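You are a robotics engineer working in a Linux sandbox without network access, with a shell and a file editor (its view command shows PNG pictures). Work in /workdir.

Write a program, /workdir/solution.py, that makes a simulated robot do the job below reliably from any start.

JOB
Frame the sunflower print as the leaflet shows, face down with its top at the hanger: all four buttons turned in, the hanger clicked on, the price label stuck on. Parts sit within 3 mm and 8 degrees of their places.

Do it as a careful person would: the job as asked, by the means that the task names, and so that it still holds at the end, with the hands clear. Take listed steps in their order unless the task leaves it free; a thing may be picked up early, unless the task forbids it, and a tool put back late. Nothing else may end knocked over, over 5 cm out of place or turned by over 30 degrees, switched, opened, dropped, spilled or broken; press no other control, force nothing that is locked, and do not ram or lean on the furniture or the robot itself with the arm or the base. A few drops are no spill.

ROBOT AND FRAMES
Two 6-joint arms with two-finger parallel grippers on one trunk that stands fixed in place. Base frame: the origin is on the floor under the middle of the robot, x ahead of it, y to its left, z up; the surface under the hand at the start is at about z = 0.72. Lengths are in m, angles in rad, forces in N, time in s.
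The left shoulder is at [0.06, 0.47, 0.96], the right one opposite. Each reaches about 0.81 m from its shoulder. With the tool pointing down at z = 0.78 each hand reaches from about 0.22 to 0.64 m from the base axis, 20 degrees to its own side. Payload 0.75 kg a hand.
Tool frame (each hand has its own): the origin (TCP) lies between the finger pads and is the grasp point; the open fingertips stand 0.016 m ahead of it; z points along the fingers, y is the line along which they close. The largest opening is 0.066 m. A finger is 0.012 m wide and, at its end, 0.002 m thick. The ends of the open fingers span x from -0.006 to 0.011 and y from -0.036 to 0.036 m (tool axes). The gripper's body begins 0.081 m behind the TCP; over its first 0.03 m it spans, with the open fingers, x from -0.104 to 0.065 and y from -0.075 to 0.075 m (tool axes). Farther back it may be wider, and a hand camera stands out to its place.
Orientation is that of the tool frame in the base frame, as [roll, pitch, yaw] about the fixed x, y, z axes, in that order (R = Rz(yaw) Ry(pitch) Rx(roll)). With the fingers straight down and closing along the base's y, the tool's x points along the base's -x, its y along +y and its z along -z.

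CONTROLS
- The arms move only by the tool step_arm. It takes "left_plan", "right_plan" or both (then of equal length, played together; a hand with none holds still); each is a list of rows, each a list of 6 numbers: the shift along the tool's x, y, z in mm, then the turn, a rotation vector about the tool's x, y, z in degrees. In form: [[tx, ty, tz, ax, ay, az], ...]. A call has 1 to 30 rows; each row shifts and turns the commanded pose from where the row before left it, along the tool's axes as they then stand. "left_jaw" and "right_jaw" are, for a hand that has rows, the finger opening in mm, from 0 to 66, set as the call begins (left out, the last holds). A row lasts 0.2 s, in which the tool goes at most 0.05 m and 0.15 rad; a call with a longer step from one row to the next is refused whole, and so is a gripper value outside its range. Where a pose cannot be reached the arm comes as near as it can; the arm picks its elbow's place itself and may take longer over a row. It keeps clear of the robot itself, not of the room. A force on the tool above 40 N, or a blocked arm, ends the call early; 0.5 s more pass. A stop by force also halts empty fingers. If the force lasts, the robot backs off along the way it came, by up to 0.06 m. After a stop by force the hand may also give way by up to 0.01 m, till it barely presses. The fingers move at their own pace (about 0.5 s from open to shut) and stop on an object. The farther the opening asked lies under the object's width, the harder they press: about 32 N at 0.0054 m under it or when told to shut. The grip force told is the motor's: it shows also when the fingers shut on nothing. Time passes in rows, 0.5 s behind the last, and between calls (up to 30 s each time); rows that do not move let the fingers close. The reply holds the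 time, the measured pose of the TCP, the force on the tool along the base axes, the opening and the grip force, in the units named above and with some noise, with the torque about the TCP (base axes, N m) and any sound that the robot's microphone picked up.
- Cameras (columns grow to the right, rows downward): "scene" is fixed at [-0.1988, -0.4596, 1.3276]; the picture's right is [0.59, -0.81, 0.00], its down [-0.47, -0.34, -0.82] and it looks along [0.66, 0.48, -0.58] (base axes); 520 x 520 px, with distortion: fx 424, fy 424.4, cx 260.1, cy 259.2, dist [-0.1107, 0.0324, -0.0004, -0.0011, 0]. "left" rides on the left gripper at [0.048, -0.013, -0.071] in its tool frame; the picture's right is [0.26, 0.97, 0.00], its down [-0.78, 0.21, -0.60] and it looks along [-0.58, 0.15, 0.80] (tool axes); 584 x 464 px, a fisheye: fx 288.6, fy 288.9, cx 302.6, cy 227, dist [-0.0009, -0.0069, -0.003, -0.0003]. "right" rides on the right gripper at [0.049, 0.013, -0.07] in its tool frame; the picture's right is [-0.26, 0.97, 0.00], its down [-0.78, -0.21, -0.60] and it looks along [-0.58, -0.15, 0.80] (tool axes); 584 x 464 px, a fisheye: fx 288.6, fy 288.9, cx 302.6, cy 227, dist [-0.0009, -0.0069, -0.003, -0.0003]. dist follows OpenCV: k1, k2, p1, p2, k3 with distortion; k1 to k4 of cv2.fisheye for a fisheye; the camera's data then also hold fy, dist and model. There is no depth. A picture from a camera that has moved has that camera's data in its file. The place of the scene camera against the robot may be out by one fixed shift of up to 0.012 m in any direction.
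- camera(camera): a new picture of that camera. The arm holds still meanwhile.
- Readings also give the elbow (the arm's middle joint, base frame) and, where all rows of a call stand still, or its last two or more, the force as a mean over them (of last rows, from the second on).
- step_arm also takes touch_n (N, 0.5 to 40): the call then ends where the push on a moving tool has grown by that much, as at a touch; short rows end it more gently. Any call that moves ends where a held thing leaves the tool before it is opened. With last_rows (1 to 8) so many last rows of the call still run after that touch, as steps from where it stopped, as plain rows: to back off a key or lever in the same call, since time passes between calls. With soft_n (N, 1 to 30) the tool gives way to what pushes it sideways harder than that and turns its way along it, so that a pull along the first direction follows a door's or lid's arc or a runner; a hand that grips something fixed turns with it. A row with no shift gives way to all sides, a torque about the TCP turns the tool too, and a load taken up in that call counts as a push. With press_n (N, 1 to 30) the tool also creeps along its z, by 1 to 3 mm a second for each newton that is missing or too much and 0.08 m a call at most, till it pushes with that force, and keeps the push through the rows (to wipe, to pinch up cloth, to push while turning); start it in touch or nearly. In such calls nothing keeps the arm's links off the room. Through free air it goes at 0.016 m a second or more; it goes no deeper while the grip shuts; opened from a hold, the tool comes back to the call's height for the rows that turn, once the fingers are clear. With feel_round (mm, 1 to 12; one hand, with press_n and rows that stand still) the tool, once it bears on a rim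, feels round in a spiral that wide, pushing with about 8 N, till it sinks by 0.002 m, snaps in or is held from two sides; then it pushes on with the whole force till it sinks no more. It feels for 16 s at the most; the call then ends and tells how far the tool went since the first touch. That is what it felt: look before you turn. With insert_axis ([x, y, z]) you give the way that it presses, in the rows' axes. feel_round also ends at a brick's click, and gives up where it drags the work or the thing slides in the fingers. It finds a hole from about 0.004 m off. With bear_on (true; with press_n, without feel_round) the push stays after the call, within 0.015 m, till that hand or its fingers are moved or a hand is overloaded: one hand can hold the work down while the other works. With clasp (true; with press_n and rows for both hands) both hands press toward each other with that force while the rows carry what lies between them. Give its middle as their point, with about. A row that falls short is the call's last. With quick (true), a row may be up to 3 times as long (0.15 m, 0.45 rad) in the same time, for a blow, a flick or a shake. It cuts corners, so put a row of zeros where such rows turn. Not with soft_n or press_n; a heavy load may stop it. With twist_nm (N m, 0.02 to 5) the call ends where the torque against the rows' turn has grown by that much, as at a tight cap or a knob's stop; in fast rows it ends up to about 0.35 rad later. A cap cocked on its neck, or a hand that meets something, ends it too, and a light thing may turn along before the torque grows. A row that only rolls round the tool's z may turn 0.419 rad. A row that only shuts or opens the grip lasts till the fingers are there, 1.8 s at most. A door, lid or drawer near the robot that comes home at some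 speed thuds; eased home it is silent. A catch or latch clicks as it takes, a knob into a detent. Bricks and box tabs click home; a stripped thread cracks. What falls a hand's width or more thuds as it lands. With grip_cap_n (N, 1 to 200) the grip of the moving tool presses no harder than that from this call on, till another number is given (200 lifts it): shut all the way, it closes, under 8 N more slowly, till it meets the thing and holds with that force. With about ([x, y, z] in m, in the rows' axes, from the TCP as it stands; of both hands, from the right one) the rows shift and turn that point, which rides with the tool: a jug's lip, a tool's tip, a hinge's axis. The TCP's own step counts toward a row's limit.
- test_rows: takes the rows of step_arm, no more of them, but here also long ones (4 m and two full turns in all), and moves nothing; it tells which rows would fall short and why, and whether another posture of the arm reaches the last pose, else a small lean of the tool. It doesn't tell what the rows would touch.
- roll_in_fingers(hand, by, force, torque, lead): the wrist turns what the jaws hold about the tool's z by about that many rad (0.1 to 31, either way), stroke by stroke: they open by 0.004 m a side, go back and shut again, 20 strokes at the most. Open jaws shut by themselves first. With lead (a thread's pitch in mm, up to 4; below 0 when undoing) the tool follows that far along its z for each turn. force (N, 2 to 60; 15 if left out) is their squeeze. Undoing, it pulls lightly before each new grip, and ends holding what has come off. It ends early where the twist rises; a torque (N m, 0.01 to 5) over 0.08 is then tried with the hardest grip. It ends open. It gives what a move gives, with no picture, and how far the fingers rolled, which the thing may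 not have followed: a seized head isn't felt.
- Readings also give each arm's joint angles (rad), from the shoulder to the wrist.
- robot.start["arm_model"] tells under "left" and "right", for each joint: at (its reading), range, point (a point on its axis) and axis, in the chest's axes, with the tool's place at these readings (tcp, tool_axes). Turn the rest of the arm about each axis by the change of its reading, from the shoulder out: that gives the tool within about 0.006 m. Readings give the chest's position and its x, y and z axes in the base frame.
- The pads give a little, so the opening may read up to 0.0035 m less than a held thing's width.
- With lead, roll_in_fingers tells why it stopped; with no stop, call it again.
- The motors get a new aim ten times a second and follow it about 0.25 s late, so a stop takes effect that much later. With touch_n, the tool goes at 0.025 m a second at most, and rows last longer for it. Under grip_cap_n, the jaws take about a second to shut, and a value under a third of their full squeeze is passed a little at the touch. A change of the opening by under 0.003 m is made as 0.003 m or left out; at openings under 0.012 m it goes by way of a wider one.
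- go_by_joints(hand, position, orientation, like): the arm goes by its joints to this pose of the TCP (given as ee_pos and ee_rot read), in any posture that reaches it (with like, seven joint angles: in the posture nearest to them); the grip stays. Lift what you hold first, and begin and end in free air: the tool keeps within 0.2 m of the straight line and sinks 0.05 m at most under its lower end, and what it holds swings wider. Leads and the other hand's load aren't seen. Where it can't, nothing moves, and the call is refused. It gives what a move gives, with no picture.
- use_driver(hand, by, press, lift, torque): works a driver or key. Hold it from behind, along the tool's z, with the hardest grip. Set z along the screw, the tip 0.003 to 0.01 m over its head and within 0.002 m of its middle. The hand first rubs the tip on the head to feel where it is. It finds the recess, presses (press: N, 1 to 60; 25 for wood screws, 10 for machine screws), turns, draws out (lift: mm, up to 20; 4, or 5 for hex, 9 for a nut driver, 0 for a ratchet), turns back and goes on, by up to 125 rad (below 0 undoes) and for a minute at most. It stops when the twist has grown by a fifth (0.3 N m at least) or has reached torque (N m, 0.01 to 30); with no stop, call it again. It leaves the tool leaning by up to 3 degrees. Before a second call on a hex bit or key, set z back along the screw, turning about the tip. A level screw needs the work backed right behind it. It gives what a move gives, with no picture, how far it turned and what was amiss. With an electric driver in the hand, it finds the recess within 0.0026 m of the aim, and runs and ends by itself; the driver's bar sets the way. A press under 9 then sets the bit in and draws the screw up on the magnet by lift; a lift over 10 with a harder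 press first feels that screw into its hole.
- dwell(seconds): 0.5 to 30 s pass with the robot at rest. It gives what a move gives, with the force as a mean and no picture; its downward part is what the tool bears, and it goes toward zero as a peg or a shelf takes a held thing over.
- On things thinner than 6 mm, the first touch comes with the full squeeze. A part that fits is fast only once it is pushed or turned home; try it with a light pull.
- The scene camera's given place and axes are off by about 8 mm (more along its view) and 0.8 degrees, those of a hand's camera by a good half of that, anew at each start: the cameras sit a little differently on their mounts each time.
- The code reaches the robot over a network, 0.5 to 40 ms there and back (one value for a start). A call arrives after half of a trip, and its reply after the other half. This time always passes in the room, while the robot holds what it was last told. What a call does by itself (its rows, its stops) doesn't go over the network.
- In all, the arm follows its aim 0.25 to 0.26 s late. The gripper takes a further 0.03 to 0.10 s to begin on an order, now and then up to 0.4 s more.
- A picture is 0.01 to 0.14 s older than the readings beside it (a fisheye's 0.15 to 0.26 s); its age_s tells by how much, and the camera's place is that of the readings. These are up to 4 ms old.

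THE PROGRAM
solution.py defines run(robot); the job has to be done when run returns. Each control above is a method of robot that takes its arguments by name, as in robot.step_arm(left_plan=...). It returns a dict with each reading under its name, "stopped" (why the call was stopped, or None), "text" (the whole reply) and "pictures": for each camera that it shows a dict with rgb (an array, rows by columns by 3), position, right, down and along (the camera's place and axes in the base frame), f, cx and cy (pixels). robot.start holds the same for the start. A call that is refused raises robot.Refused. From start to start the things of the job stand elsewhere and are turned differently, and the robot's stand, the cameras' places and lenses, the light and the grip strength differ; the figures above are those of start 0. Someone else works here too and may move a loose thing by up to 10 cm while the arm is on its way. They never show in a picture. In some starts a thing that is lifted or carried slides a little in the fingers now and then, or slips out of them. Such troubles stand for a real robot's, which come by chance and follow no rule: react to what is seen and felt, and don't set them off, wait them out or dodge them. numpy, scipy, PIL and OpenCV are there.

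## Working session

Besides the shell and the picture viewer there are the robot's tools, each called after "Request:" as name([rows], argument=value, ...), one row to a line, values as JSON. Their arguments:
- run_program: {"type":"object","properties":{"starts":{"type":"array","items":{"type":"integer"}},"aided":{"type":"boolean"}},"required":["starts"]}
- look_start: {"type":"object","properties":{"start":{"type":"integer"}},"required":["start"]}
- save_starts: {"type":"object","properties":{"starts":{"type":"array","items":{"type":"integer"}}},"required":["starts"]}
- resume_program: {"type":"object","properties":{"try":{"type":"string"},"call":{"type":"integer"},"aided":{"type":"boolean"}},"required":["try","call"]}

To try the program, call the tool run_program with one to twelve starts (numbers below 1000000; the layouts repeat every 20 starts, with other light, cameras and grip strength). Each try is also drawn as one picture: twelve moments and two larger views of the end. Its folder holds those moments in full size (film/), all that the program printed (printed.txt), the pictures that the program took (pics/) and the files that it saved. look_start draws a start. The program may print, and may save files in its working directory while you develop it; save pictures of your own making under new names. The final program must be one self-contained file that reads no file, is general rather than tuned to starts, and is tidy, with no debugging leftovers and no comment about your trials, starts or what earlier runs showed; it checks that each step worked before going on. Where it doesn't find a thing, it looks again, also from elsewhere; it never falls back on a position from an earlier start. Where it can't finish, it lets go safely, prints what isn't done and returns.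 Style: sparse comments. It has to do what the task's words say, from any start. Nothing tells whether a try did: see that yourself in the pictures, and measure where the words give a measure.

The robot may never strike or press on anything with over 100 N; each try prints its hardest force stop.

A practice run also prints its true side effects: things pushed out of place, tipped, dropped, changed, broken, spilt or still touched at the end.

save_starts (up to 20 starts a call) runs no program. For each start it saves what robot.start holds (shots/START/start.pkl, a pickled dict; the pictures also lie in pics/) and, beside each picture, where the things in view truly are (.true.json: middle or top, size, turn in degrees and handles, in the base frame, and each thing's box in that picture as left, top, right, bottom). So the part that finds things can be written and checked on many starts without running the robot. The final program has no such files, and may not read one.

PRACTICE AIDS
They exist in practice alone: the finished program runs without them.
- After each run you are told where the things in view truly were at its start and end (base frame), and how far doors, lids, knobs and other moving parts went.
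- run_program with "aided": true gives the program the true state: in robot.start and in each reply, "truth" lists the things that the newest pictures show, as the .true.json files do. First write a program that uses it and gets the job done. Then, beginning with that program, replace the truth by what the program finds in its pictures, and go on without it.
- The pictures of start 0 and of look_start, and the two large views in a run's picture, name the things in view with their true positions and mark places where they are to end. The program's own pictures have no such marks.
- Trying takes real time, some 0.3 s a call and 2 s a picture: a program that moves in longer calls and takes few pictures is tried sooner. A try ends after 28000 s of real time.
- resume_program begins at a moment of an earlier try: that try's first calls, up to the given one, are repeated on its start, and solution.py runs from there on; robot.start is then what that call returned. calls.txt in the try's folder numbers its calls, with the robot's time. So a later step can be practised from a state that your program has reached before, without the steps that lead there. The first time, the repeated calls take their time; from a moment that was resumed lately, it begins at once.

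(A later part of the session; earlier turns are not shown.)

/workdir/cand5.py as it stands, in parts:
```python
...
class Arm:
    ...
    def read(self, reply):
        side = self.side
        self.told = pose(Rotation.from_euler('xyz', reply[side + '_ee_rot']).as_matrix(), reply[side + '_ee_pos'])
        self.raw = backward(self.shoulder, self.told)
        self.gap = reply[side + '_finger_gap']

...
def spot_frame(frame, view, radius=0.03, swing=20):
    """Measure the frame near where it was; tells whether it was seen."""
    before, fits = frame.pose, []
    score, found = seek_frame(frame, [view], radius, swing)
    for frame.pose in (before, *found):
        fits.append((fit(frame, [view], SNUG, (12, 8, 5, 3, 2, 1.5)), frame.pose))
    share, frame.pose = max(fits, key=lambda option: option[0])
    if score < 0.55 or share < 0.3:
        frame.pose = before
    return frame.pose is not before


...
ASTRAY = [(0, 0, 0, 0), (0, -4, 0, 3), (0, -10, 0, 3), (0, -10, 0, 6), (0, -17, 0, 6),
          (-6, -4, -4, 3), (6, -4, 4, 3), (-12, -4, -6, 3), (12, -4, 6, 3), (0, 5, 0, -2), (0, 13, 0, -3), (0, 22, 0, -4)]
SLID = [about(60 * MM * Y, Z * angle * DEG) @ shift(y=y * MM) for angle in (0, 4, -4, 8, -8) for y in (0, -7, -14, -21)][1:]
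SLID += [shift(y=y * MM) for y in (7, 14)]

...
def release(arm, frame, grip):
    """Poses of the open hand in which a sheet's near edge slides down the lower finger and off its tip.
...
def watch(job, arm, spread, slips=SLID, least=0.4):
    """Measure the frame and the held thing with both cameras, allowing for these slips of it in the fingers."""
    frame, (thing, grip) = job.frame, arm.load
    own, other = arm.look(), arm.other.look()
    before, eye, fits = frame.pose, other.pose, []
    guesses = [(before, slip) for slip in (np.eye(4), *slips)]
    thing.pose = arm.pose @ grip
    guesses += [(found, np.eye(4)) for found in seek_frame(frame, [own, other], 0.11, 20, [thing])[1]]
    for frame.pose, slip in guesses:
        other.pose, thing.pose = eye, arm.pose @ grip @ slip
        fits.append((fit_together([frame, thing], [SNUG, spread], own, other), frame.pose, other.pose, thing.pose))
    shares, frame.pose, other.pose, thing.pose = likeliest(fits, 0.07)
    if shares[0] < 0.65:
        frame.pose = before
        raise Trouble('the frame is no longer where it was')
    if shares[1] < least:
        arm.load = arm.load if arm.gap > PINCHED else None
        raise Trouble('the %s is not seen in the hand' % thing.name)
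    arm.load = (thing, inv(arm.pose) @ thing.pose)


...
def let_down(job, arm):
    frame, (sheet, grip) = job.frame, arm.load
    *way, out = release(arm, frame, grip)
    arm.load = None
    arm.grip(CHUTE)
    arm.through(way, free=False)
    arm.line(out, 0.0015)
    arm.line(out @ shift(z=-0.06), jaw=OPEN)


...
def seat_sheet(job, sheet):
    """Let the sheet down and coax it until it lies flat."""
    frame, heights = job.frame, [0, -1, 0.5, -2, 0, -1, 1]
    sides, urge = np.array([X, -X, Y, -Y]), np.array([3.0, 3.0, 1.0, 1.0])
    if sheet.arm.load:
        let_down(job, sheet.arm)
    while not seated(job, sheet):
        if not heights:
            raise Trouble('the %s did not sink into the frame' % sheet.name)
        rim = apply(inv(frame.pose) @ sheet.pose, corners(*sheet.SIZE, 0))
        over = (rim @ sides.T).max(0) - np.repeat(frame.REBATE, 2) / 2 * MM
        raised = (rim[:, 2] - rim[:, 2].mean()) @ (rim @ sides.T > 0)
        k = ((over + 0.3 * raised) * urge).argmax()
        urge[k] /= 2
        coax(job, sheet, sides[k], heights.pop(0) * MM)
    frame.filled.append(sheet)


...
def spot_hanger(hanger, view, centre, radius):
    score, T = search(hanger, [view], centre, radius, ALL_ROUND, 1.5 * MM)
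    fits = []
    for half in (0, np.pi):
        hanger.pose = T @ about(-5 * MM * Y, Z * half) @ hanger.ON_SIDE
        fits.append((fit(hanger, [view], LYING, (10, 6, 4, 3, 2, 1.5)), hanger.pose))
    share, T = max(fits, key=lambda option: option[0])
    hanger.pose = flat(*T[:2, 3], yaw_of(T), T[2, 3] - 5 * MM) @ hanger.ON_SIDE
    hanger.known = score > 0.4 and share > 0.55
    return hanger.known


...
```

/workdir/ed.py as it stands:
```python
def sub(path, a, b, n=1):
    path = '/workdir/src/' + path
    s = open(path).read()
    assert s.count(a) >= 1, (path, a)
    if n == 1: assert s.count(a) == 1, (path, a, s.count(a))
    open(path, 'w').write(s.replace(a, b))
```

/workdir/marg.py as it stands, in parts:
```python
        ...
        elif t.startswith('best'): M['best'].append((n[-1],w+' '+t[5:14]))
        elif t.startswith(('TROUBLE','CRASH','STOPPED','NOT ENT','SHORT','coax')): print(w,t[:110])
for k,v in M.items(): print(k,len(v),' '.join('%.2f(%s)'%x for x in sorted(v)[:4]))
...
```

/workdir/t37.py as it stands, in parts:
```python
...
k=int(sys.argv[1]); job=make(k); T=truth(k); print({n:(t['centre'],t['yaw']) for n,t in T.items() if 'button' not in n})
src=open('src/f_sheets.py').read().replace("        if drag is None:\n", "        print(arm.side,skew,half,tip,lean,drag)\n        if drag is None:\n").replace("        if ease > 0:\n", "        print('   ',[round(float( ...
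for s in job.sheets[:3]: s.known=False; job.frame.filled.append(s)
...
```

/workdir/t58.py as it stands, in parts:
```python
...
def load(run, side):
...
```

View /workdir/v/a.png

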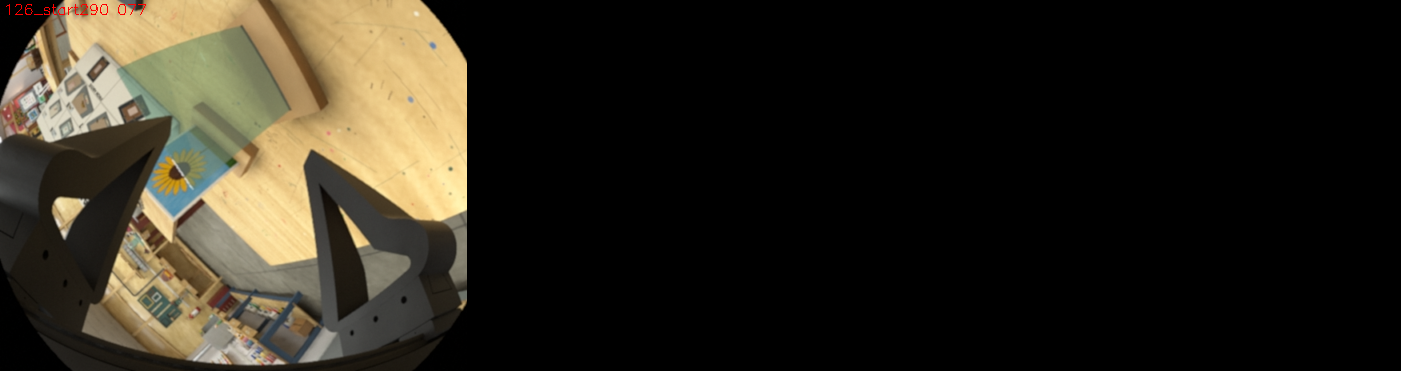

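```bash
cd /workdir && python - <<'E'
exec(open('ed.py').read())
sub('e_job.py','if score < 0.55 or share < 0.3:','if score < 0.5 or share < 0.22:')
sub('f_sheets.py','if shares[0] < 0.65:','if shares[0] < 0.58:')
sub('h_hanger.py','hanger.known = score > 0.4 and share > 0.55','hanger.known = score > 0.25 and share > max(0.55, 1 - score)')
sub('f_sheets.py','''    frame, (sheet, grip) = job.frame, arm.load
    *way, out = release(arm, frame, grip)
''','''    *way, out = release(arm, job.frame, arm.load[1])
''')
sub('f_sheets.py','''          (-6, -4, -4, 3), (6, -4, 4, 3), (-12, -4, -6, 3), (12, -4, 6, 3), (0, 5, 0, -2), (0, 13, 0, -3), (0, 22, 0, -4)]
''','''          (-6, -4, -4, 3), (6, -4, 4, 3), (-12, -4, -6, 3), (12, -4, 6, 3),
          (0, 5, 0, -2), (0, 13, 0, -3), (0, 22, 0, -4)]
''')
E
sed -i 's/find .7.\].append((max(n\[:2\]),w))/find .7'"'"'].append((max(n[1:4:2]),w))/; s/(.TROUBLE.,.CRASH.,.STOPPED.,/("TROUBLE","CRASH",/' marg.py; sed -i "s/print(w,t\[:110\])/print(w,t[:60])/" marg.py; grep -h "find " runs/126_start282/notes.txt | head -2; ./build.sh && python lint.py && cp solution.py cand5.py && ./build.sh full
```

```text
[62 155s] find glass pane [np.float64(0.84), np.float64(0.84)] [0.4452 0.3409 0.8043] -80.032
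[105 264s] find window mat [np.float64(0.89), np.float64(0.89)] [ 0.5017 -0.312   0.8026] -88.482
undefined []
unused arg shade eye
unused arg edges eye
unused arg shade eye
longest 124 0
```

Request:
run_program(starts=[290,291,292,293,295,296,297,298,299,300], aided=true)

```text
start 290: the program ran to its end; ended at 1180 s after 563 calls; force stops 0; side effects: none; picture: runs/127_start290/film.png
truly, at the start (base frame, m): picture frame middle [0.447, -0.045, 0.728], turned -76.0 degrees; glass pane middle [0.445, 0.341, 0.802], turned -117.0 degrees; window mat middle [0.486, -0.365, 0.802], turned -77.0 degrees; sunflower print middle [0.619, 0.322, 0.802], turned -86.0 degrees; backing board middle [0.618, -0.326, 0.802], turned -67.0 degrees; price label middle [0.284, -0.335, 0.795], turned -74.0 degrees; picture hanger middle [0.283, 0.167, 0.725], turned 175.0 degrees; label feeder middle [0.327, -0.323, 0.757], turned -74.0 degrees; sheet holder middle [0.484, -0.366, 0.731], turned -77.0 degrees; sheet holder middle [0.618, -0.326, 0.731], turned -67.0 degrees; top turn button middle [0.377, -0.116, 0.741], turned to 0.0 degrees (shut 0.0, open 90.0); right turn button middle [0.46, -0.105, 0.741], turned to 0.0 degrees (shut 0.0, open 90.0); bottom turn button middle [0.526, -0.005, 0.741], turned to 0.0 degrees (shut 0.0, open 90.0); left turn button middle [0.435, 0.014, 0.741], turned to 0.0 degrees (shut 0.0, open 90.0); sheet holder middle [0.446, 0.341, 0.731], turned -117.0 degrees
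truly, at the end (base frame, m): picture frame middle [0.48, -0.007, 0.728], turned -88.0 degrees; sunflower print middle [0.48, -0.007, 0.731], turned -88.0 degrees; backing board middle [0.481, -0.007, 0.733], turned -88.0 degrees; price label middle [0.48, -0.007, 0.735], turned -88.0 degrees; picture hanger middle [0.389, -0.01, 0.738], turned 92.0 degrees; label feeder middle [0.327, -0.323, 0.757], turned -74.0 degrees; hanger block middle [0.34, 0.29, 0.729], turned -90.0 degrees; sheet holder middle [0.446, 0.341, 0.731], turned -119.0 degrees; sheet holder middle [0.485, -0.366, 0.731], turned -77.0 degrees; sheet holder middle [0.623, 0.322, 0.731], turned -86.0 degrees; sheet holder middle [0.616, -0.328, 0.731], turned -67.0 degrees; top turn button middle [0.406, -0.052, 0.741], turned to 90.0 degrees (shut 0.0, open 90.0); right turn button middle [0.47, -0.058, 0.741], turned to 90.0 degrees (shut 0.0, open 90.0)
truly, parts that move: top turn button turns from 0 (shut) to 90 (open) degrees: 0 at the start, 0 to 90 on the way, 90 at the end; right turn button turns from 0 (shut) to 90 (open) degrees: 0 at the start, 0 to 90 on the way, 90 at the end; bottom turn button turns from 0 (shut) to 90 (open) degrees: 0 at the start, 0 to 90 on the way, 90 at the end; left turn button turns from 0 (shut) to 90 (open) degrees: 0 at the start, 0 to 90 on the way, 90 at the end
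The print is framed.

start 291: the program ran to its end; ended at 1162 s after 552 calls; force stops 0; side effects: none; picture: runs/127_start291/film.png
truly, at the start (base frame, m): picture frame middle [0.402, -0.059, 0.728], turned -96.0 degrees; glass pane middle [0.466, 0.332, 0.802], turned -76.0 degrees; window mat middle [0.538, -0.273, 0.802], turned -103.0 degrees; sunflower print middle [0.564, 0.32, 0.802], turned -90.0 degrees; backing board middle [0.653, -0.287, 0.802], turned -70.0 degrees; price label middle [0.269, -0.266, 0.795], turned -93.0 degrees; picture hanger middle [0.381, 0.207, 0.725], turned 115.0 degrees; left turn button middle [0.411, 0.001, 0.741], turned to 0.0 degrees (shut 0.0, open 90.0); top turn button middle [0.311, -0.101, 0.741], turned to 0.0 degrees (shut 0.0, open 90.0); bottom turn button middle [0.489, -0.049, 0.741], turned to 0.0 degrees (shut 0.0, open 90.0); right turn button middle [0.393, -0.119, 0.741], turned to 0.0 degrees (shut 0.0, open 90.0); hanger block middle [0.34, 0.29, 0.729], turned -90.0 degrees; label feeder middle [0.314, -0.268, 0.757], turned -93.0 degrees; sheet holder middle [0.467, 0.332, 0.731], turned -76.0 degrees; framing leaflet middle [0.739, 0.05, 0.853], turned -97.0 degrees; sheet holder middle [0.565, 0.32, 0.731], turned -90.0 degrees
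truly, at the end (base frame, m): picture frame middle [0.479, 0.0, 0.728], turned -87.0 degrees; sunflower print middle [0.478, 0.0, 0.731], turned -87.0 degrees; backing board middle [0.479, 0.0, 0.733], turned -87.0 degrees; price label middle [0.479, 0.0, 0.735], turned -87.0 degrees; picture hanger middle [0.387, -0.006, 0.738], turned 94.0 degrees; label feeder middle [0.314, -0.268, 0.757], turned -93.0 degrees; hanger block middle [0.34, 0.29, 0.729], turned -90.0 degrees; sheet holder middle [0.468, 0.332, 0.731], turned -75.0 degrees; sheet holder middle [0.528, -0.272, 0.731], turned -99.0 degrees; sheet holder middle [0.564, 0.32, 0.731], turned -90.0 degrees; top turn button middle [0.406, -0.047, 0.741], turned to 90.0 degrees (shut 0.0, open 90.0); sheet holder middle [0.645, -0.292, 0.731], turned -71.0 degrees; right turn button middle [0.47, -0.052, 0.741], turned to 90.0 degrees (shut 0.0, open 90.0)
truly, parts that move: left turn button turns from 0 (shut) to 90 (open) degrees: 0 at the start, 0 to 90 on the way, 90 at the end; top turn button turns from 0 (shut) to 90 (open) degrees: 0 at the start, 0 to 90 on the way, 90 at the end; bottom turn button turns from 0 (shut) to 90 (open) degrees: 0 at the start, 0 to 90 on the way, 90 at the end; right turn button turns from 0 (shut) to 90 (open) degrees: 0 at the start, 0 to 90 on the way, 90 at the end
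Trying again, since the hanger is no longer where it was.
The print is framed.

start 292: the program ran to its end; ended at 1213 s after 543 calls; force stops 0; side effects: none; picture: runs/127_start292/film.png
truly, at the start (base frame, m): picture frame middle [0.444, 0.016, 0.728], turned -47.0 degrees; glass pane middle [0.43, 0.39, 0.802], turned -81.0 degrees; window mat middle [0.538, -0.258, 0.802], turned -101.0 degrees; sunflower print middle [0.586, 0.358, 0.802], turned -74.0 degrees; backing board middle [0.673, -0.203, 0.802], turned -65.0 degrees; price label middle [0.324, -0.27, 0.795], turned -100.0 degrees; picture hanger middle [0.344, 0.17, 0.725], turned -170.0 degrees; left turn button middle [0.404, 0.062, 0.741], turned to 0.0 degrees (shut 0.0, open 90.0); label feeder middle [0.368, -0.278, 0.757], turned -100.0 degrees; bottom turn button middle [0.493, 0.089, 0.741], turned to 0.0 degrees (shut 0.0, open 90.0); top turn button middle [0.416, -0.08, 0.741], turned to 0.0 degrees (shut 0.0, open 90.0); right turn button middle [0.483, -0.03, 0.741], turned to 0.0 degrees (shut 0.0, open 90.0); sheet holder middle [0.536, -0.258, 0.731], turned -101.0 degrees; hanger block middle [0.34, 0.34, 0.729], turned -90.0 degrees; sheet holder middle [0.431, 0.391, 0.731], turned -81.0 degrees; sheet holder middle [0.673, -0.203, 0.731], turned -65.0 degrees
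truly, at the end (base frame, m): picture frame middle [0.489, -0.005, 0.728], turned -90.0 degrees; sunflower print middle [0.489, -0.005, 0.731], turned -90.0 degrees; backing board middle [0.489, -0.004, 0.733], turned -90.0 degrees; price label middle [0.488, -0.004, 0.735], turned -90.0 degrees; picture hanger middle [0.397, -0.005, 0.738], turned 91.0 degrees; label feeder middle [0.368, -0.278, 0.757], turned -100.0 degrees; hanger block middle [0.34, 0.34, 0.729], turned -90.0 degrees; sheet holder middle [0.431, 0.391, 0.731], turned -80.0 degrees; sheet holder middle [0.524, -0.264, 0.731], turned -94.0 degrees; sheet holder middle [0.588, 0.358, 0.731], turned -75.0 degrees; top turn button middle [0.413, -0.047, 0.741], turned to 89.3 degrees (shut 0.0, open 90.0); right turn button middle [0.477, -0.055, 0.741], turned to 89.9 degrees (shut 0.0, open 90.0)
truly, parts that move: left turn button turns from 0 (shut) to 90 (open) degrees: 0 at the start, 0 to 90 on the way, 90 at the end; bottom turn button turns from 0 (shut) to 90 (open) degrees: 0 at the start, 0 to 90 on the way, 90 at the end; top turn button turns from 0 (shut) to 90 (open) degrees: 0 at the start, 0 to 90 on the way, 89.3 at the end; right turn button turns from 0 (shut) to 90 (open) degrees: 0 at the start, 0 to 90 on the way, 89.9 at the end
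The print is framed.

start 293: the program ran to its end; ended at 1128 s after 486 calls; force stops 0; side effects: none; picture: runs/127_start293/film.png
truly, at the start (base frame, m): picture frame middle [0.389, -0.052, 0.728], turned -92.0 degrees; glass pane middle [0.464, 0.325, 0.802], turned -95.0 degrees; window mat middle [0.522, -0.262, 0.802], turned -108.0 degrees; sunflower print middle [0.587, 0.413, 0.802], turned -66.0 degrees; backing board middle [0.68, -0.269, 0.802], turned -79.0 degrees; price label middle [0.297, -0.309, 0.795], turned -60.0 degrees; picture hanger middle [0.408, 0.113, 0.725], turned -156.0 degrees; sheet holder middle [0.521, -0.261, 0.731], turned -108.0 degrees; label feeder middle [0.337, -0.286, 0.757], turned -60.0 degrees; left turn button middle [0.393, 0.009, 0.741], turned to 0.0 degrees (shut 0.0, open 90.0); right turn button middle [0.385, -0.112, 0.741], turned to 0.0 degrees (shut 0.0, open 90.0); sheet holder middle [0.68, -0.269, 0.731], turned -79.0 degrees; bottom turn button middle [0.475, -0.035, 0.741], turned to 0.0 degrees (shut 0.0, open 90.0); top turn button middle [0.301, -0.101, 0.741], turned to 0.0 degrees (shut 0.0, open 90.0); hanger block middle [0.34, 0.34, 0.729], turned -90.0 degrees; sheet holder middle [0.466, 0.325, 0.731], turned -95.0 degrees
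truly, at the end (base frame, m): picture frame middle [0.479, -0.009, 0.728], turned -89.0 degrees; sunflower print middle [0.478, -0.009, 0.731], turned -89.0 degrees; backing board middle [0.479, -0.01, 0.733], turned -89.0 degrees; price label middle [0.478, -0.011, 0.735], turned -90.0 degrees; picture hanger middle [0.387, -0.01, 0.738], turned 91.0 degrees; label feeder middle [0.337, -0.286, 0.757], turned -60.0 degrees; hanger block middle [0.34, 0.34, 0.729], turned -90.0 degrees; sheet holder middle [0.467, 0.325, 0.731], turned -96.0 degrees; sheet holder middle [0.521, -0.261, 0.731], turned -108.0 degrees; sheet holder middle [0.589, 0.414, 0.731], turned -66.0 degrees; top turn button middle [0.403, -0.052, 0.741], turned to 90.0 degrees (shut 0.0, open 90.0); right turn button middle [0.467, -0.06, 0.741], turned to 90.0 degrees (shut 0.0, open 90.0)
truly, parts that move: left turn button turns from 0 (shut) to 90 (open) degrees: 0 at the start, 0 to 90 on the way, 90 at the end; right turn button turns from 0 (shut) to 90 (open) degrees: 0 at the start, 0 to 90 on the way, 90 at the end; bottom turn button turns from 0 (shut) to 90 (open) degrees: 0 at the start, 0 to 90 on the way, 90 at the end; top turn button turns from 0 (shut) to 90 (open) degrees: 0 at the start, 0 to 90 on the way, 90 at the end
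The print is framed.

start 295: the program ran to its end; ended at 1135 s after 489 calls; force stops 0; side effects: none; picture: runs/127_start295/film.png
truly, at the start (base frame, m): picture frame middle [0.494, 0.07, 0.728], turned -51.0 degrees; glass pane middle [0.469, 0.365, 0.802], turned -91.0 degrees; window mat middle [0.546, -0.289, 0.802], turned -70.0 degrees; sunflower print middle [0.574, 0.339, 0.802], turned -86.0 degrees; backing board middle [0.68, -0.171, 0.802], turned -59.0 degrees; price label middle [0.326, -0.27, 0.795], turned -111.0 degrees; picture hanger middle [0.322, 0.352, 0.725], turned 114.0 degrees; left turn button middle [0.458, 0.119, 0.741], turned to 0.0 degrees (shut 0.0, open 90.0); top turn button middle [0.46, -0.024, 0.741], turned to 0.0 degrees (shut 0.0, open 90.0); bottom turn button middle [0.549, 0.14, 0.741], turned to 0.0 degrees (shut 0.0, open 90.0); hanger block middle [0.39, 0.34, 0.729], turned -90.0 degrees; right turn button middle [0.531, 0.022, 0.741], turned to 0.0 degrees (shut 0.0, open 90.0); sheet holder middle [0.47, 0.365, 0.731], turned -91.0 degrees; sheet holder middle [0.576, 0.339, 0.731], turned -86.0 degrees
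truly, at the end (base frame, m): picture frame middle [0.485, -0.006, 0.728], turned -86.0 degrees; window mat middle [0.484, -0.006, 0.729], turned -86.0 degrees; sunflower print middle [0.484, -0.006, 0.731], turned -86.0 degrees; backing board middle [0.485, -0.007, 0.733], turned -86.0 degrees; price label middle [0.485, -0.007, 0.735], turned -86.0 degrees; picture hanger middle [0.394, -0.012, 0.738], turned 94.0 degrees; label feeder middle [0.368, -0.286, 0.757], turned -111.0 degrees; hanger block middle [0.39, 0.34, 0.729], turned -90.0 degrees; sheet holder middle [0.469, 0.365, 0.731], turned -90.0 degrees; sheet holder middle [0.544, -0.291, 0.731], turned -68.0 degrees; sheet holder middle [0.575, 0.339, 0.731], turned -86.0 degrees; top turn button middle [0.412, -0.053, 0.741], turned to 90.0 degrees (shut 0.0, open 90.0); right turn button middle [0.477, -0.058, 0.741], turned to 90.0 degrees (shut 0.0, open 90.0)
truly, parts that move: left turn button turns from 0 (shut) to 90 (open) degrees: 0 at the start, 0 to 90 on the way, 90 at the end; top turn button turns from 0 (shut) to 90 (open) degrees: 0 at the start, 0 to 90 on the way, 90 at the end; bottom turn button turns from 0 (shut) to 90 (open) degrees: 0 at the start, 0 to 90 on the way, 90 at the end; right turn button turns from 0 (shut) to 90 (open) degrees: 0 at the start, 0 to 90 on the way, 90 at the end
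The print is framed.

start 296: the program ran to its end; ended at 1137 s after 521 calls; force stops 0; side effects: none; picture: runs/127_start296/film.png
truly, at the start (base frame, m): picture frame middle [0.399, -0.058, 0.728], turned -90.0 degrees; glass pane middle [0.465, 0.305, 0.802], turned -79.0 degrees; window mat middle [0.481, -0.313, 0.802], turned -97.0 degrees; sunflower print middle [0.579, 0.359, 0.802], turned -87.0 degrees; backing board middle [0.613, -0.279, 0.802], turned -55.0 degrees; price label middle [0.294, -0.341, 0.795], turned -66.0 degrees; picture hanger middle [0.383, 0.19, 0.725], turned 18.0 degrees; left turn button middle [0.401, 0.002, 0.741], turned to 0.0 degrees (shut 0.0, open 90.0); top turn button middle [0.313, -0.11, 0.741], turned to 0.0 degrees (shut 0.0, open 90.0); bottom turn button middle [0.485, -0.039, 0.741], turned to 0.0 degrees (shut 0.0, open 90.0); right turn button middle [0.396, -0.119, 0.741], turned to 0.0 degrees (shut 0.0, open 90.0); label feeder middle [0.335, -0.322, 0.757], turned -66.0 degrees; sheet holder middle [0.479, -0.312, 0.731], turned -97.0 degrees; hanger block middle [0.34, 0.29, 0.729], turned -90.0 degrees; sheet holder middle [0.467, 0.305, 0.731], turned -79.0 degrees; sheet holder middle [0.613, -0.279, 0.731], turned -55.0 degrees
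truly, at the end (base frame, m): picture frame middle [0.474, -0.001, 0.728], turned -90.0 degrees; sunflower print middle [0.474, 0.0, 0.731], turned -90.0 degrees; backing board middle [0.474, -0.001, 0.733], turned -89.0 degrees; price label middle [0.475, -0.002, 0.735], turned -89.0 degrees; picture hanger middle [0.383, -0.001, 0.738], turned 90.0 degrees; label feeder middle [0.335, -0.322, 0.757], turned -66.0 degrees; hanger block middle [0.34, 0.29, 0.729], turned -90.0 degrees; sheet holder middle [0.478, -0.312, 0.731], turned -97.0 degrees; sheet holder middle [0.467, 0.306, 0.731], turned -79.0 degrees; sheet holder middle [0.583, 0.359, 0.731], turned -88.0 degrees; sheet holder middle [0.612, -0.28, 0.731], turned -54.0 degrees; top turn button middle [0.399, -0.043, 0.741], turned to 90.0 degrees (shut 0.0, open 90.0); right turn button middle [0.463, -0.052, 0.741], turned to 90.0 degrees (shut 0.0, open 90.0)
truly, parts that move: left turn button turns from 0 (shut) to 90 (open) degrees: 0 at the start, 0 to 90 on the way, 90 at the end; top turn button turns from 0 (shut) to 90 (open) degrees: 0 at the start, 0 to 90 on the way, 90 at the end; bottom turn button turns from 0 (shut) to 90 (open) degrees: 0 at the start, 0 to 90 on the way, 90 at the end; right turn button turns from 0 (shut) to 90 (open) degrees: 0 at the start, 0 to 90 on the way, 90 at the end
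The print is framed.

start 297: the program ran to its end; ended at 1180 s after 553 calls; force stops 0; side effects: none; picture: runs/127_start297/film.png
truly, at the start (base frame, m): picture frame middle [0.445, -0.052, 0.728], turned -66.0 degrees; glass pane middle [0.446, 0.35, 0.802], turned -121.0 degrees; window mat middle [0.444, -0.316, 0.802], turned -61.0 degrees; sunflower print middle [0.565, 0.314, 0.802], turned -87.0 degrees; backing board middle [0.661, -0.25, 0.802], turned -117.0 degrees; price label middle [0.249, -0.332, 0.795], turned -90.0 degrees; picture hanger middle [0.399, 0.235, 0.725], turned 56.0 degrees; left turn button middle [0.422, 0.004, 0.741], turned to 0.0 degrees (shut 0.0, open 90.0); label feeder middle [0.294, -0.332, 0.757], turned -90.0 degrees; top turn button middle [0.389, -0.135, 0.741], turned to 0.0 degrees (shut 0.0, open 90.0); hanger block middle [0.34, 0.29, 0.729], turned -90.0 degrees; bottom turn button middle [0.515, 0.002, 0.741], turned to 0.0 degrees (shut 0.0, open 90.0); sheet holder middle [0.442, -0.317, 0.731], turned -61.0 degrees; right turn button middle [0.468, -0.108, 0.741], turned to 0.0 degrees (shut 0.0, open 90.0); sheet holder middle [0.447, 0.349, 0.731], turned -121.0 degrees; sheet holder middle [0.567, 0.314, 0.731], turned -87.0 degrees
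truly, at the end (base frame, m): picture frame middle [0.478, -0.006, 0.728], turned -89.0 degrees; sunflower print middle [0.477, -0.005, 0.731], turned -89.0 degrees; backing board middle [0.478, -0.005, 0.733], turned -89.0 degrees; price label middle [0.478, -0.005, 0.735], turned -89.0 degrees; picture hanger middle [0.386, -0.007, 0.738], turned 91.0 degrees; label feeder middle [0.294, -0.332, 0.757], turned -90.0 degrees; hanger block middle [0.34, 0.29, 0.729], turned -90.0 degrees; sheet holder middle [0.447, 0.349, 0.731], turned -122.0 degrees; sheet holder middle [0.442, -0.318, 0.731], turned -62.0 degrees; sheet holder middle [0.567, 0.315, 0.731], turned -87.0 degrees; top turn button middle [0.403, -0.049, 0.741], turned to 90.0 degrees (shut 0.0, open 90.0); right turn button middle [0.467, -0.057, 0.741], turned to 90.0 degrees (shut 0.0, open 90.0); sheet holder middle [0.636, -0.24, 0.731], turned -117.0 degrees
truly, parts that move: left turn button turns from 0 (shut) to 90 (open) degrees: 0 at the start, 0 to 90 on the way, 90 at the end; top turn button turns from 0 (shut) to 90 (open) degrees: 0 at the start, 0 to 90 on the way, 90 at the end; bottom turn button turns from 0 (shut) to 90 (open) degrees: 0 at the start, 0 to 90 on the way, 90 at the end; right turn button turns from 0 (shut) to 90 (open) degrees: 0 at the start, 0 to 90 on the way, 90 at the end
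The print is framed.

start 298: the program ran to its end; ended at 1287 s after 599 calls; force stops 0; side effects: none; picture: runs/127_start298/film.png
truly, at the start (base frame, m): picture frame middle [0.441, -0.001, 0.728], turned -81.0 degrees; glass pane middle [0.418, 0.304, 0.802], turned -90.0 degrees; window mat middle [0.503, -0.298, 0.802], turned -102.0 degrees; sunflower print middle [0.54, 0.337, 0.802], turned -98.0 degrees; backing board middle [0.609, -0.335, 0.802], turned -85.0 degrees; price label middle [0.313, -0.345, 0.795], turned -106.0 degrees; picture hanger middle [0.282, 0.314, 0.725], turned -15.0 degrees; left turn button middle [0.434, 0.059, 0.741], turned to 0.0 degrees (shut 0.0, open 90.0); label feeder middle [0.357, -0.358, 0.757], turned -106.0 degrees; hanger block middle [0.34, 0.29, 0.729], turned -90.0 degrees; top turn button middle [0.364, -0.066, 0.741], turned to 0.0 degrees (shut 0.0, open 90.0); bottom turn button middle [0.522, 0.031, 0.741], turned to 0.0 degrees (shut 0.0, open 90.0); right turn button middle [0.448, -0.062, 0.741], turned to 0.0 degrees (shut 0.0, open 90.0); sheet holder middle [0.502, -0.298, 0.731], turned -102.0 degrees; sheet holder middle [0.419, 0.304, 0.731], turned -90.0 degrees; sheet holder middle [0.609, -0.335, 0.731], turned -85.0 degrees
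truly, at the end (base frame, m): picture frame middle [0.489, -0.007, 0.728], turned -91.0 degrees; sunflower print middle [0.488, -0.007, 0.731], turned -91.0 degrees; backing board middle [0.488, -0.007, 0.733], turned -91.0 degrees; price label middle [0.488, -0.008, 0.735], turned -91.0 degrees; picture hanger middle [0.397, -0.005, 0.738], turned 89.0 degrees; label feeder middle [0.357, -0.358, 0.757], turned -106.0 degrees; hanger block middle [0.343, 0.289, 0.729], turned -92.0 degrees; sheet holder middle [0.419, 0.304, 0.731], turned -92.0 degrees; sheet holder middle [0.502, -0.298, 0.731], turned -102.0 degrees; sheet holder middle [0.543, 0.337, 0.731], turned -98.0 degrees; sheet holder middle [0.607, -0.335, 0.731], turned -85.0 degrees; top turn button middle [0.412, -0.048, 0.741], turned to 90.0 degrees (shut 0.0, open 90.0); right turn button middle [0.476, -0.057, 0.741], turned to 89.7 degrees (shut 0.0, open 90.0)
truly, parts that move: left turn button turns from 0 (shut) to 90 (open) degrees: 0 at the start, 0 to 90 on the way, 90 at the end; top turn button turns from 0 (shut) to 90 (open) degrees: 0 at the start, 0 to 90 on the way, 90 at the end; bottom turn button turns from 0 (shut) to 90 (open) degrees: 0 at the start, 0 to 90 on the way, 90 at the end; right turn button turns from 0 (shut) to 90 (open) degrees: 0 at the start, 0 to 90 on the way, 89.7 at the end
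The print is framed.

start 299: the program ran to its end; ended at 1141 s after 530 calls; force stops 0; side effects: none; picture: runs/127_start299/film.png
truly, at the start (base frame, m): picture frame middle [0.454, -0.065, 0.728], turned -101.0 degrees; glass pane middle [0.437, 0.348, 0.802], turned -107.0 degrees; window mat middle [0.535, -0.314, 0.802], turned -99.0 degrees; sunflower print middle [0.557, 0.366, 0.802], turned -102.0 degrees; backing board middle [0.67, -0.319, 0.802], turned -128.0 degrees; price label middle [0.264, -0.357, 0.795], turned -92.0 degrees; picture hanger middle [0.375, 0.193, 0.725], turned -47.0 degrees; label feeder middle [0.31, -0.358, 0.757], turned -92.0 degrees; sheet holder middle [0.534, -0.314, 0.731], turned -99.0 degrees; left turn button middle [0.468, -0.006, 0.741], turned to 0.0 degrees (shut 0.0, open 90.0); top turn button middle [0.359, -0.099, 0.741], turned to 0.0 degrees (shut 0.0, open 90.0); right turn button middle [0.44, -0.124, 0.741], turned to 0.0 degrees (shut 0.0, open 90.0); bottom turn button middle [0.542, -0.063, 0.741], turned to 0.0 degrees (shut 0.0, open 90.0); sheet holder middle [0.67, -0.319, 0.731], turned -128.0 degrees; hanger block middle [0.34, 0.29, 0.729], turned -90.0 degrees; sheet holder middle [0.439, 0.347, 0.731], turned -107.0 degrees
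truly, at the end (base frame, m): picture frame middle [0.471, -0.006, 0.728], turned -90.0 degrees; sunflower print middle [0.47, -0.006, 0.731], turned -90.0 degrees; backing board middle [0.471, -0.006, 0.733], turned -89.0 degrees; price label middle [0.472, -0.007, 0.735], turned -90.0 degrees; picture hanger middle [0.379, -0.007, 0.738], turned 91.0 degrees; label feeder middle [0.31, -0.358, 0.757], turned -92.0 degrees; hanger block middle [0.34, 0.29, 0.729], turned -90.0 degrees; sheet holder middle [0.439, 0.347, 0.731], turned -107.0 degrees; sheet holder middle [0.533, -0.314, 0.731], turned -99.0 degrees; sheet holder middle [0.559, 0.365, 0.731], turned -102.0 degrees; top turn button middle [0.395, -0.049, 0.741], turned to 90.0 degrees (shut 0.0, open 90.0); right turn button middle [0.459, -0.057, 0.741], turned to 90.0 degrees (shut 0.0, open 90.0)
truly, parts that move: left turn button turns from 0 (shut) to 90 (open) degrees: 0 at the start, 0 to 90 on the way, 90 at the end; top turn button turns from 0 (shut) to 90 (open) degrees: 0 at the start, 0 to 90 on the way, 90 at the end; right turn button turns from 0 (shut) to 90 (open) degrees: 0 at the start, 0 to 90 on the way, 90 at the end; bottom turn button turns from 0 (shut) to 90 (open) degrees: 0 at the start, 0 to 90 on the way, 90 at the end
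The print is framed.

start 300: the program ran to its end; ended at 1065 s after 473 calls; force stops 0; side effects: none; picture: runs/127_start300/film.png
truly, at the start (base frame, m): picture frame middle [0.453, -0.057, 0.728], turned -94.0 degrees; glass pane middle [0.439, 0.305, 0.802], turned -77.0 degrees; window mat middle [0.488, -0.243, 0.802], turned -73.0 degrees; sunflower print middle [0.637, 0.324, 0.802], turned -94.0 degrees; backing board middle [0.592, -0.299, 0.802], turned -93.0 degrees; price label middle [0.278, -0.319, 0.795], turned -69.0 degrees; picture hanger middle [0.364, 0.143, 0.725], turned 173.0 degrees; label feeder middle [0.32, -0.303, 0.757], turned -69.0 degrees; sheet holder middle [0.486, -0.244, 0.731], turned -73.0 degrees; top turn button middle [0.364, -0.104, 0.741], turned to 0.0 degrees (shut 0.0, open 90.0); right turn button middle [0.447, -0.118, 0.741], turned to 0.0 degrees (shut 0.0, open 90.0); left turn button middle [0.459, 0.003, 0.741], turned to 0.0 degrees (shut 0.0, open 90.0); sheet holder middle [0.592, -0.299, 0.731], turned -93.0 degrees; bottom turn button middle [0.539, -0.043, 0.741], turned to 0.0 degrees (shut 0.0, open 90.0); hanger block middle [0.34, 0.29, 0.729], turned -90.0 degrees
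truly, at the end (base frame, m): picture frame middle [0.477, -0.018, 0.728], turned -95.0 degrees; backing board middle [0.476, -0.018, 0.733], turned -95.0 degrees; price label middle [0.475, -0.018, 0.735], turned -95.0 degrees; picture hanger middle [0.386, -0.01, 0.738], turned 85.0 degrees; label feeder middle [0.32, -0.303, 0.757], turned -69.0 degrees; hanger block middle [0.34, 0.29, 0.729], turned -90.0 degrees; sheet holder middle [0.44, 0.305, 0.731], turned -77.0 degrees; sheet holder middle [0.482, -0.245, 0.731], turned -74.0 degrees; sheet holder middle [0.59, -0.299, 0.731], turned -94.0 degrees; top turn button middle [0.398, -0.053, 0.741], turned to 90.0 degrees (shut 0.0, open 90.0); sheet holder middle [0.637, 0.323, 0.731], turned -94.0 degrees; right turn button middle [0.461, -0.067, 0.741], turned to 90.0 degrees (shut 0.0, open 90.0)
truly, parts that move: top turn button turns from 0 (shut) to 90 (open) degrees: 0 at the start, 0 to 90 on the way, 90 at the end; right turn button turns from 0 (shut) to 90 (open) degrees: 0 at the start, 0 to 90 on the way, 90 at the end; left turn button turns from 0 (shut) to 90 (open) degrees: 0 at the start, 0 to 90 on the way, 90 at the end; bottom turn button turns from 0 (shut) to 90 (open) degrees: 0 at the start, 0 to 90 on the way, 90 at the end
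The print is framed.
```

```bash
cd /workdir; python marg.py 127; python meas.py 127 | cut -c1-45
```

```text
291@324 TROUBLE set_hanger the hanger is no longer where it was 
292@100 coax [-0. -1. -0.] 81.548 True [  0.0731 -79.6632  17.2046] 
295@183 coax [-0. -1. -0.] 76.833 True [  0.4721 -80.4544  17.0896] 
296@166 NOT ENTERED
297@254 coax [-1. -0. -0.] 54.078 True [-55.97     0.8724  19.1868] 
298@114 coax [1. 0. 0.] 52.445 True [53.6609 -0.4846 18.9112] [53.97
298@133 coax [1. 0. 0.] 52.390 True [55.519   0.5619 19.0977] [53.97
298@152 coax [1. 0. 0.] 51.877 True [55.3802 -0.152  20.183 ] [53.97
298@168 coax [1. 0. 0.] 51.982 True [53.548  -0.1459 15.9468] [53.97
299@227 NOT ENTERED
300@159 NOT ENTERED
fingers .6 20 0.97(291@14) 0.99(292@14) 1.00(290@14) 1.00(290@33)
best 414 0.07(295@430 spot to p) 0.07(296@464 spot to p) 0.07(299@473 spot to p) 0.08(290@504 spot to p)
frame score .55 280 0.69(295@423) 0.71(295@414) 0.72(300@405) 0.81(291@237)
frame share .3 280 0.31(299@273) 0.32(293@228) 0.32(300@246) 0.36(298@323)
find .7 42 0.58(291@106) 0.65(291@60) 0.74(298@190) 0.79(299@59)
watch frame .65 231 0.71(290@87) 0.71(296@239) 0.73(290@76) 0.75(296@236)
watch glass pane 40 0.95(293@68) 0.96(299@90) 0.98(290@76) 0.98(293@80)
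-watch err 169 -4.00(297@224) -2.60(299@202) -2.60(299@213) -2.50(298@250)
inspect .5 47 0.84(295@226) 0.85(297@142) 0.86(292@151) 0.86(293@125)
watch window mat 40 0.74(298@213) 0.75(298@210) 0.78(292@139) 0.79(290@130)
watch sunflower print 46 0.98(299@167) 0.99(290@198) 0.99(291@170) 0.99(300@171)
watch backing board 43 0.77(291@216) 0.81(299@227) 0.84(290@255) 0.85(300@222)
button score .4 120 0.77(299@527) 0.82(298@596) 0.83(291@549) 0.84(293@483)
button share .5 120 0.67(293@483) 0.68(298@596) 0.68(299@527) 0.70(296@518)
hanger score .4 28 0.00(291@324) 0.45(290@352) 0.58(300@307) 0.60(296@334)
hanger share .55 28 0.11(291@324) 0.69(292@342) 0.71(290@355) 0.74(293@304)
watch picture hanger 52 0.89(295@363) 0.90(291@361) 0.90(292@402) 0.91(291@386)
placed .4 10 0.83(300@354) 0.85(291@438) 0.86(295@368) 0.88(293@357)
label score .5 20 0.76(297@462) 0.79(297@460) 0.79(299@423) 0.80(299@425)
label share .7 20 0.98(290@456) 0.99(291@454) 0.99(300@372) 1.00(290@454)
watch price label 10 0.99(295@413) 1.00(290@487) 1.00(291@483) 1.00(292@452)
label miss .6 37 0.96(300@408) 0.99(300@412) 1.00(290@491) 1.00(290@500)
hung .3 20 1.00(290@560) 1.00(290@563) 1.00(291@549) 1.00(291@552)
holder .3 8 0.69(291@234) 0.71(291@228) 0.73(293@208) 0.74(293@202)
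Counter({'label miss': 37})
290 mean [ 0.1 -0.7 -0.5] off 0.7 [[0.47, -0.
291 mean [-0.   0.2 -0.1] off 0.2 [[0.17, -0.
292 mean [-0.6 -0.6 -0.1] off 0.8 [[-0.47, -0
293 mean [ 2.  -1.  -0.4] off 2.2 [[1.87, -1.
295 mean [ 1.2  0.2 -0.3] off 1.2 [[1.29, 0.2
296 mean [0.9 0.7 0.1] off 1.1 [[0.99, 0.6, 0
297 mean [-0.5  0.5 -0.1] off 0.7 [[-0.28, 0.
298 mean [ 1.3 -0.1 -0.3] off 1.3 [[1.3, -0.2
299 mean [ 0.7  1.4 -0.2] off 1.6 [[0.86, 1.3
300 mean [ 0.3 -2.   0.1] off 2.0 [[0.52, -2.
```

```bash
cd /workdir && awk -F'[][ ]' '$2>=100 && $2<=180' runs/127_start298/notes.txt | grep "coax\|inspect\|true in" | sed 's/\[[0-9. ]*\] xy/xy/; s/ frame \[.*//' | cut -c1-125; grep "find" runs/127_start291/notes.txt | sed 's/np.float64//g' | cut -c1-90
```

```text
[101 245s] inspect [0.96 0.99] xy [1.5 0.6] z [-0.  11.1 11.3  0.2]
[101 245s]   true in frame glass pane [ 2.1  0.7 12. ] 0.000 6 [0.725, 0.739] [0.432, 0.003, 0.728] -83.000
[114 274s] coax [1. 0. 0.] 52.445 True [53.6609 -0.4846 18.9112] [53.973   0.     17.8811]
[120 289s] inspect [0.89 1.  ] xy [1.6 0.6] z [ 0.1 10.6 10.8  0.4]
[120 289s]   true in frame glass pane [ 1.1  0.9 12. ] 0.000 6 [0.725, 0.739] [0.432, 0.003, 0.728] -83.000
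[133 316s] coax [1. 0. 0.] 52.390 True [55.519   0.5619 19.0977] [53.973   0.     16.8811]
[139 331s] inspect [0.93 1.  ] xy [1.1 0.5] z [ 0.1 10.8 10.9  0.1]
[139 331s]   true in frame glass pane [ 1.  -0.1 12. ] 0.000 6 [0.725, 0.739] [0.432, 0.003, 0.728] -83.000
[152 358s] coax [1. 0. 0.] 51.877 True [55.3802 -0.152  20.183 ] [53.973   0.     18.3811]
[158 373s] inspect [0.95 1.  ] xy [1.2 0.5] z [ 0.1 10.7 10.8  0.2]
[158 373s]   true in frame glass pane [ 1.  -0.1 12. ] 0.000 6 [0.725, 0.739] [0.432, 0.003, 0.728] -83.000
[168 397s] coax [1. 0. 0.] 51.982 True [53.548  -0.1459 15.9468] [53.973  -0.     15.8811]
[174 412s] inspect [0.99 1.  ] xy [0.4 0.3] z [ 0.3  0.5  0.2 -0. ]
[174 412s]   true in frame glass pane [ 1.  -0.1  6. ] 0.000 0 [0.725, 0.727] [0.432, 0.004, 0.728] -83.000
[60 156s] find glass pane [(0.65), (0.65)] [0.4672 0.3287 0.806 ] -70.976
[62 159s] find glass pane [(0.83), (0.83)] [0.4698 0.3323 0.802 ] -74.210
[106 266s] find window mat [(0.58), (0.58)] [ 0.5445 -0.2733  0.8008] -102.855
[108 268s] find window mat [(0.83), (0.84)] [ 0.5409 -0.2732  0.8045] -102.273
[144 367s] find sunflower print [(1.0), (1.0)] [0.5675 0.3203 0.8028] -89.434
[186 470s] find backing board [(0.97), (0.97)] [ 0.6584 -0.2878  0.7998] -69.700
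```

```bash
cd /workdir && python - <<'E'
exec(open('ed.py').read())
sub('f_sheets.py','[0, -1, 0.5, -2, 0, -1, 1]','[0, -2, -1, -3, 0.5, -2, 1]')
E
./build.sh && python lint.py && cp solution.py cand5.py && wc solution.py && grep -n "note(\|keep(\|ROBOT\|truth\|checkpoint\|traceback\|open(\|pickle\|#" solution.py | cut -c1-120; awk 'length>120' solution.py | cut -c1-60; cp -r src src_v10
```

```text
undefined []
unused arg shade eye
unused arg edges eye
unused arg shade eye
longest 124 0
 2144 12844 96383 solution.py
21:# ---------------------------------------------------------------- geometry
133:# ---------------------------------------------------------------- the arms
474:# ---------------------------------------------------------------- seeing
741:# ---------------------------------------------------------------- the things
1035:# ---------------------------------------------------------------- finding things and moving the frame
1298:# ---------------------------------------------------------------- the four sheets
1586:# ---------------------------------------------------------------- the buttons
1678:# ---------------------------------------------------------------- the hanger
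1866:# ---------------------------------------------------------------- the label
2063:# ---------------------------------------------------------------- the whole job
        """Joint angles from which the camera has a free vie
                    cost = 2.5 * length(way - wanted) + 1.5 
    return ramp(bright, 0.2, 0.4) * np.maximum(ramp(red, -0.
SLID = [about(60 * MM * Y, Z * angle * DEG) @ shift(y=y * MM
            arc = [drawn_near(sheet, tip * (1 - s)) @ about(
TIPPED = [about(9 * MM * Z, X * angle * DEG) @ shift(y=y * M
        raise Trouble('the label is stuck on %.0f mm and %.0
```

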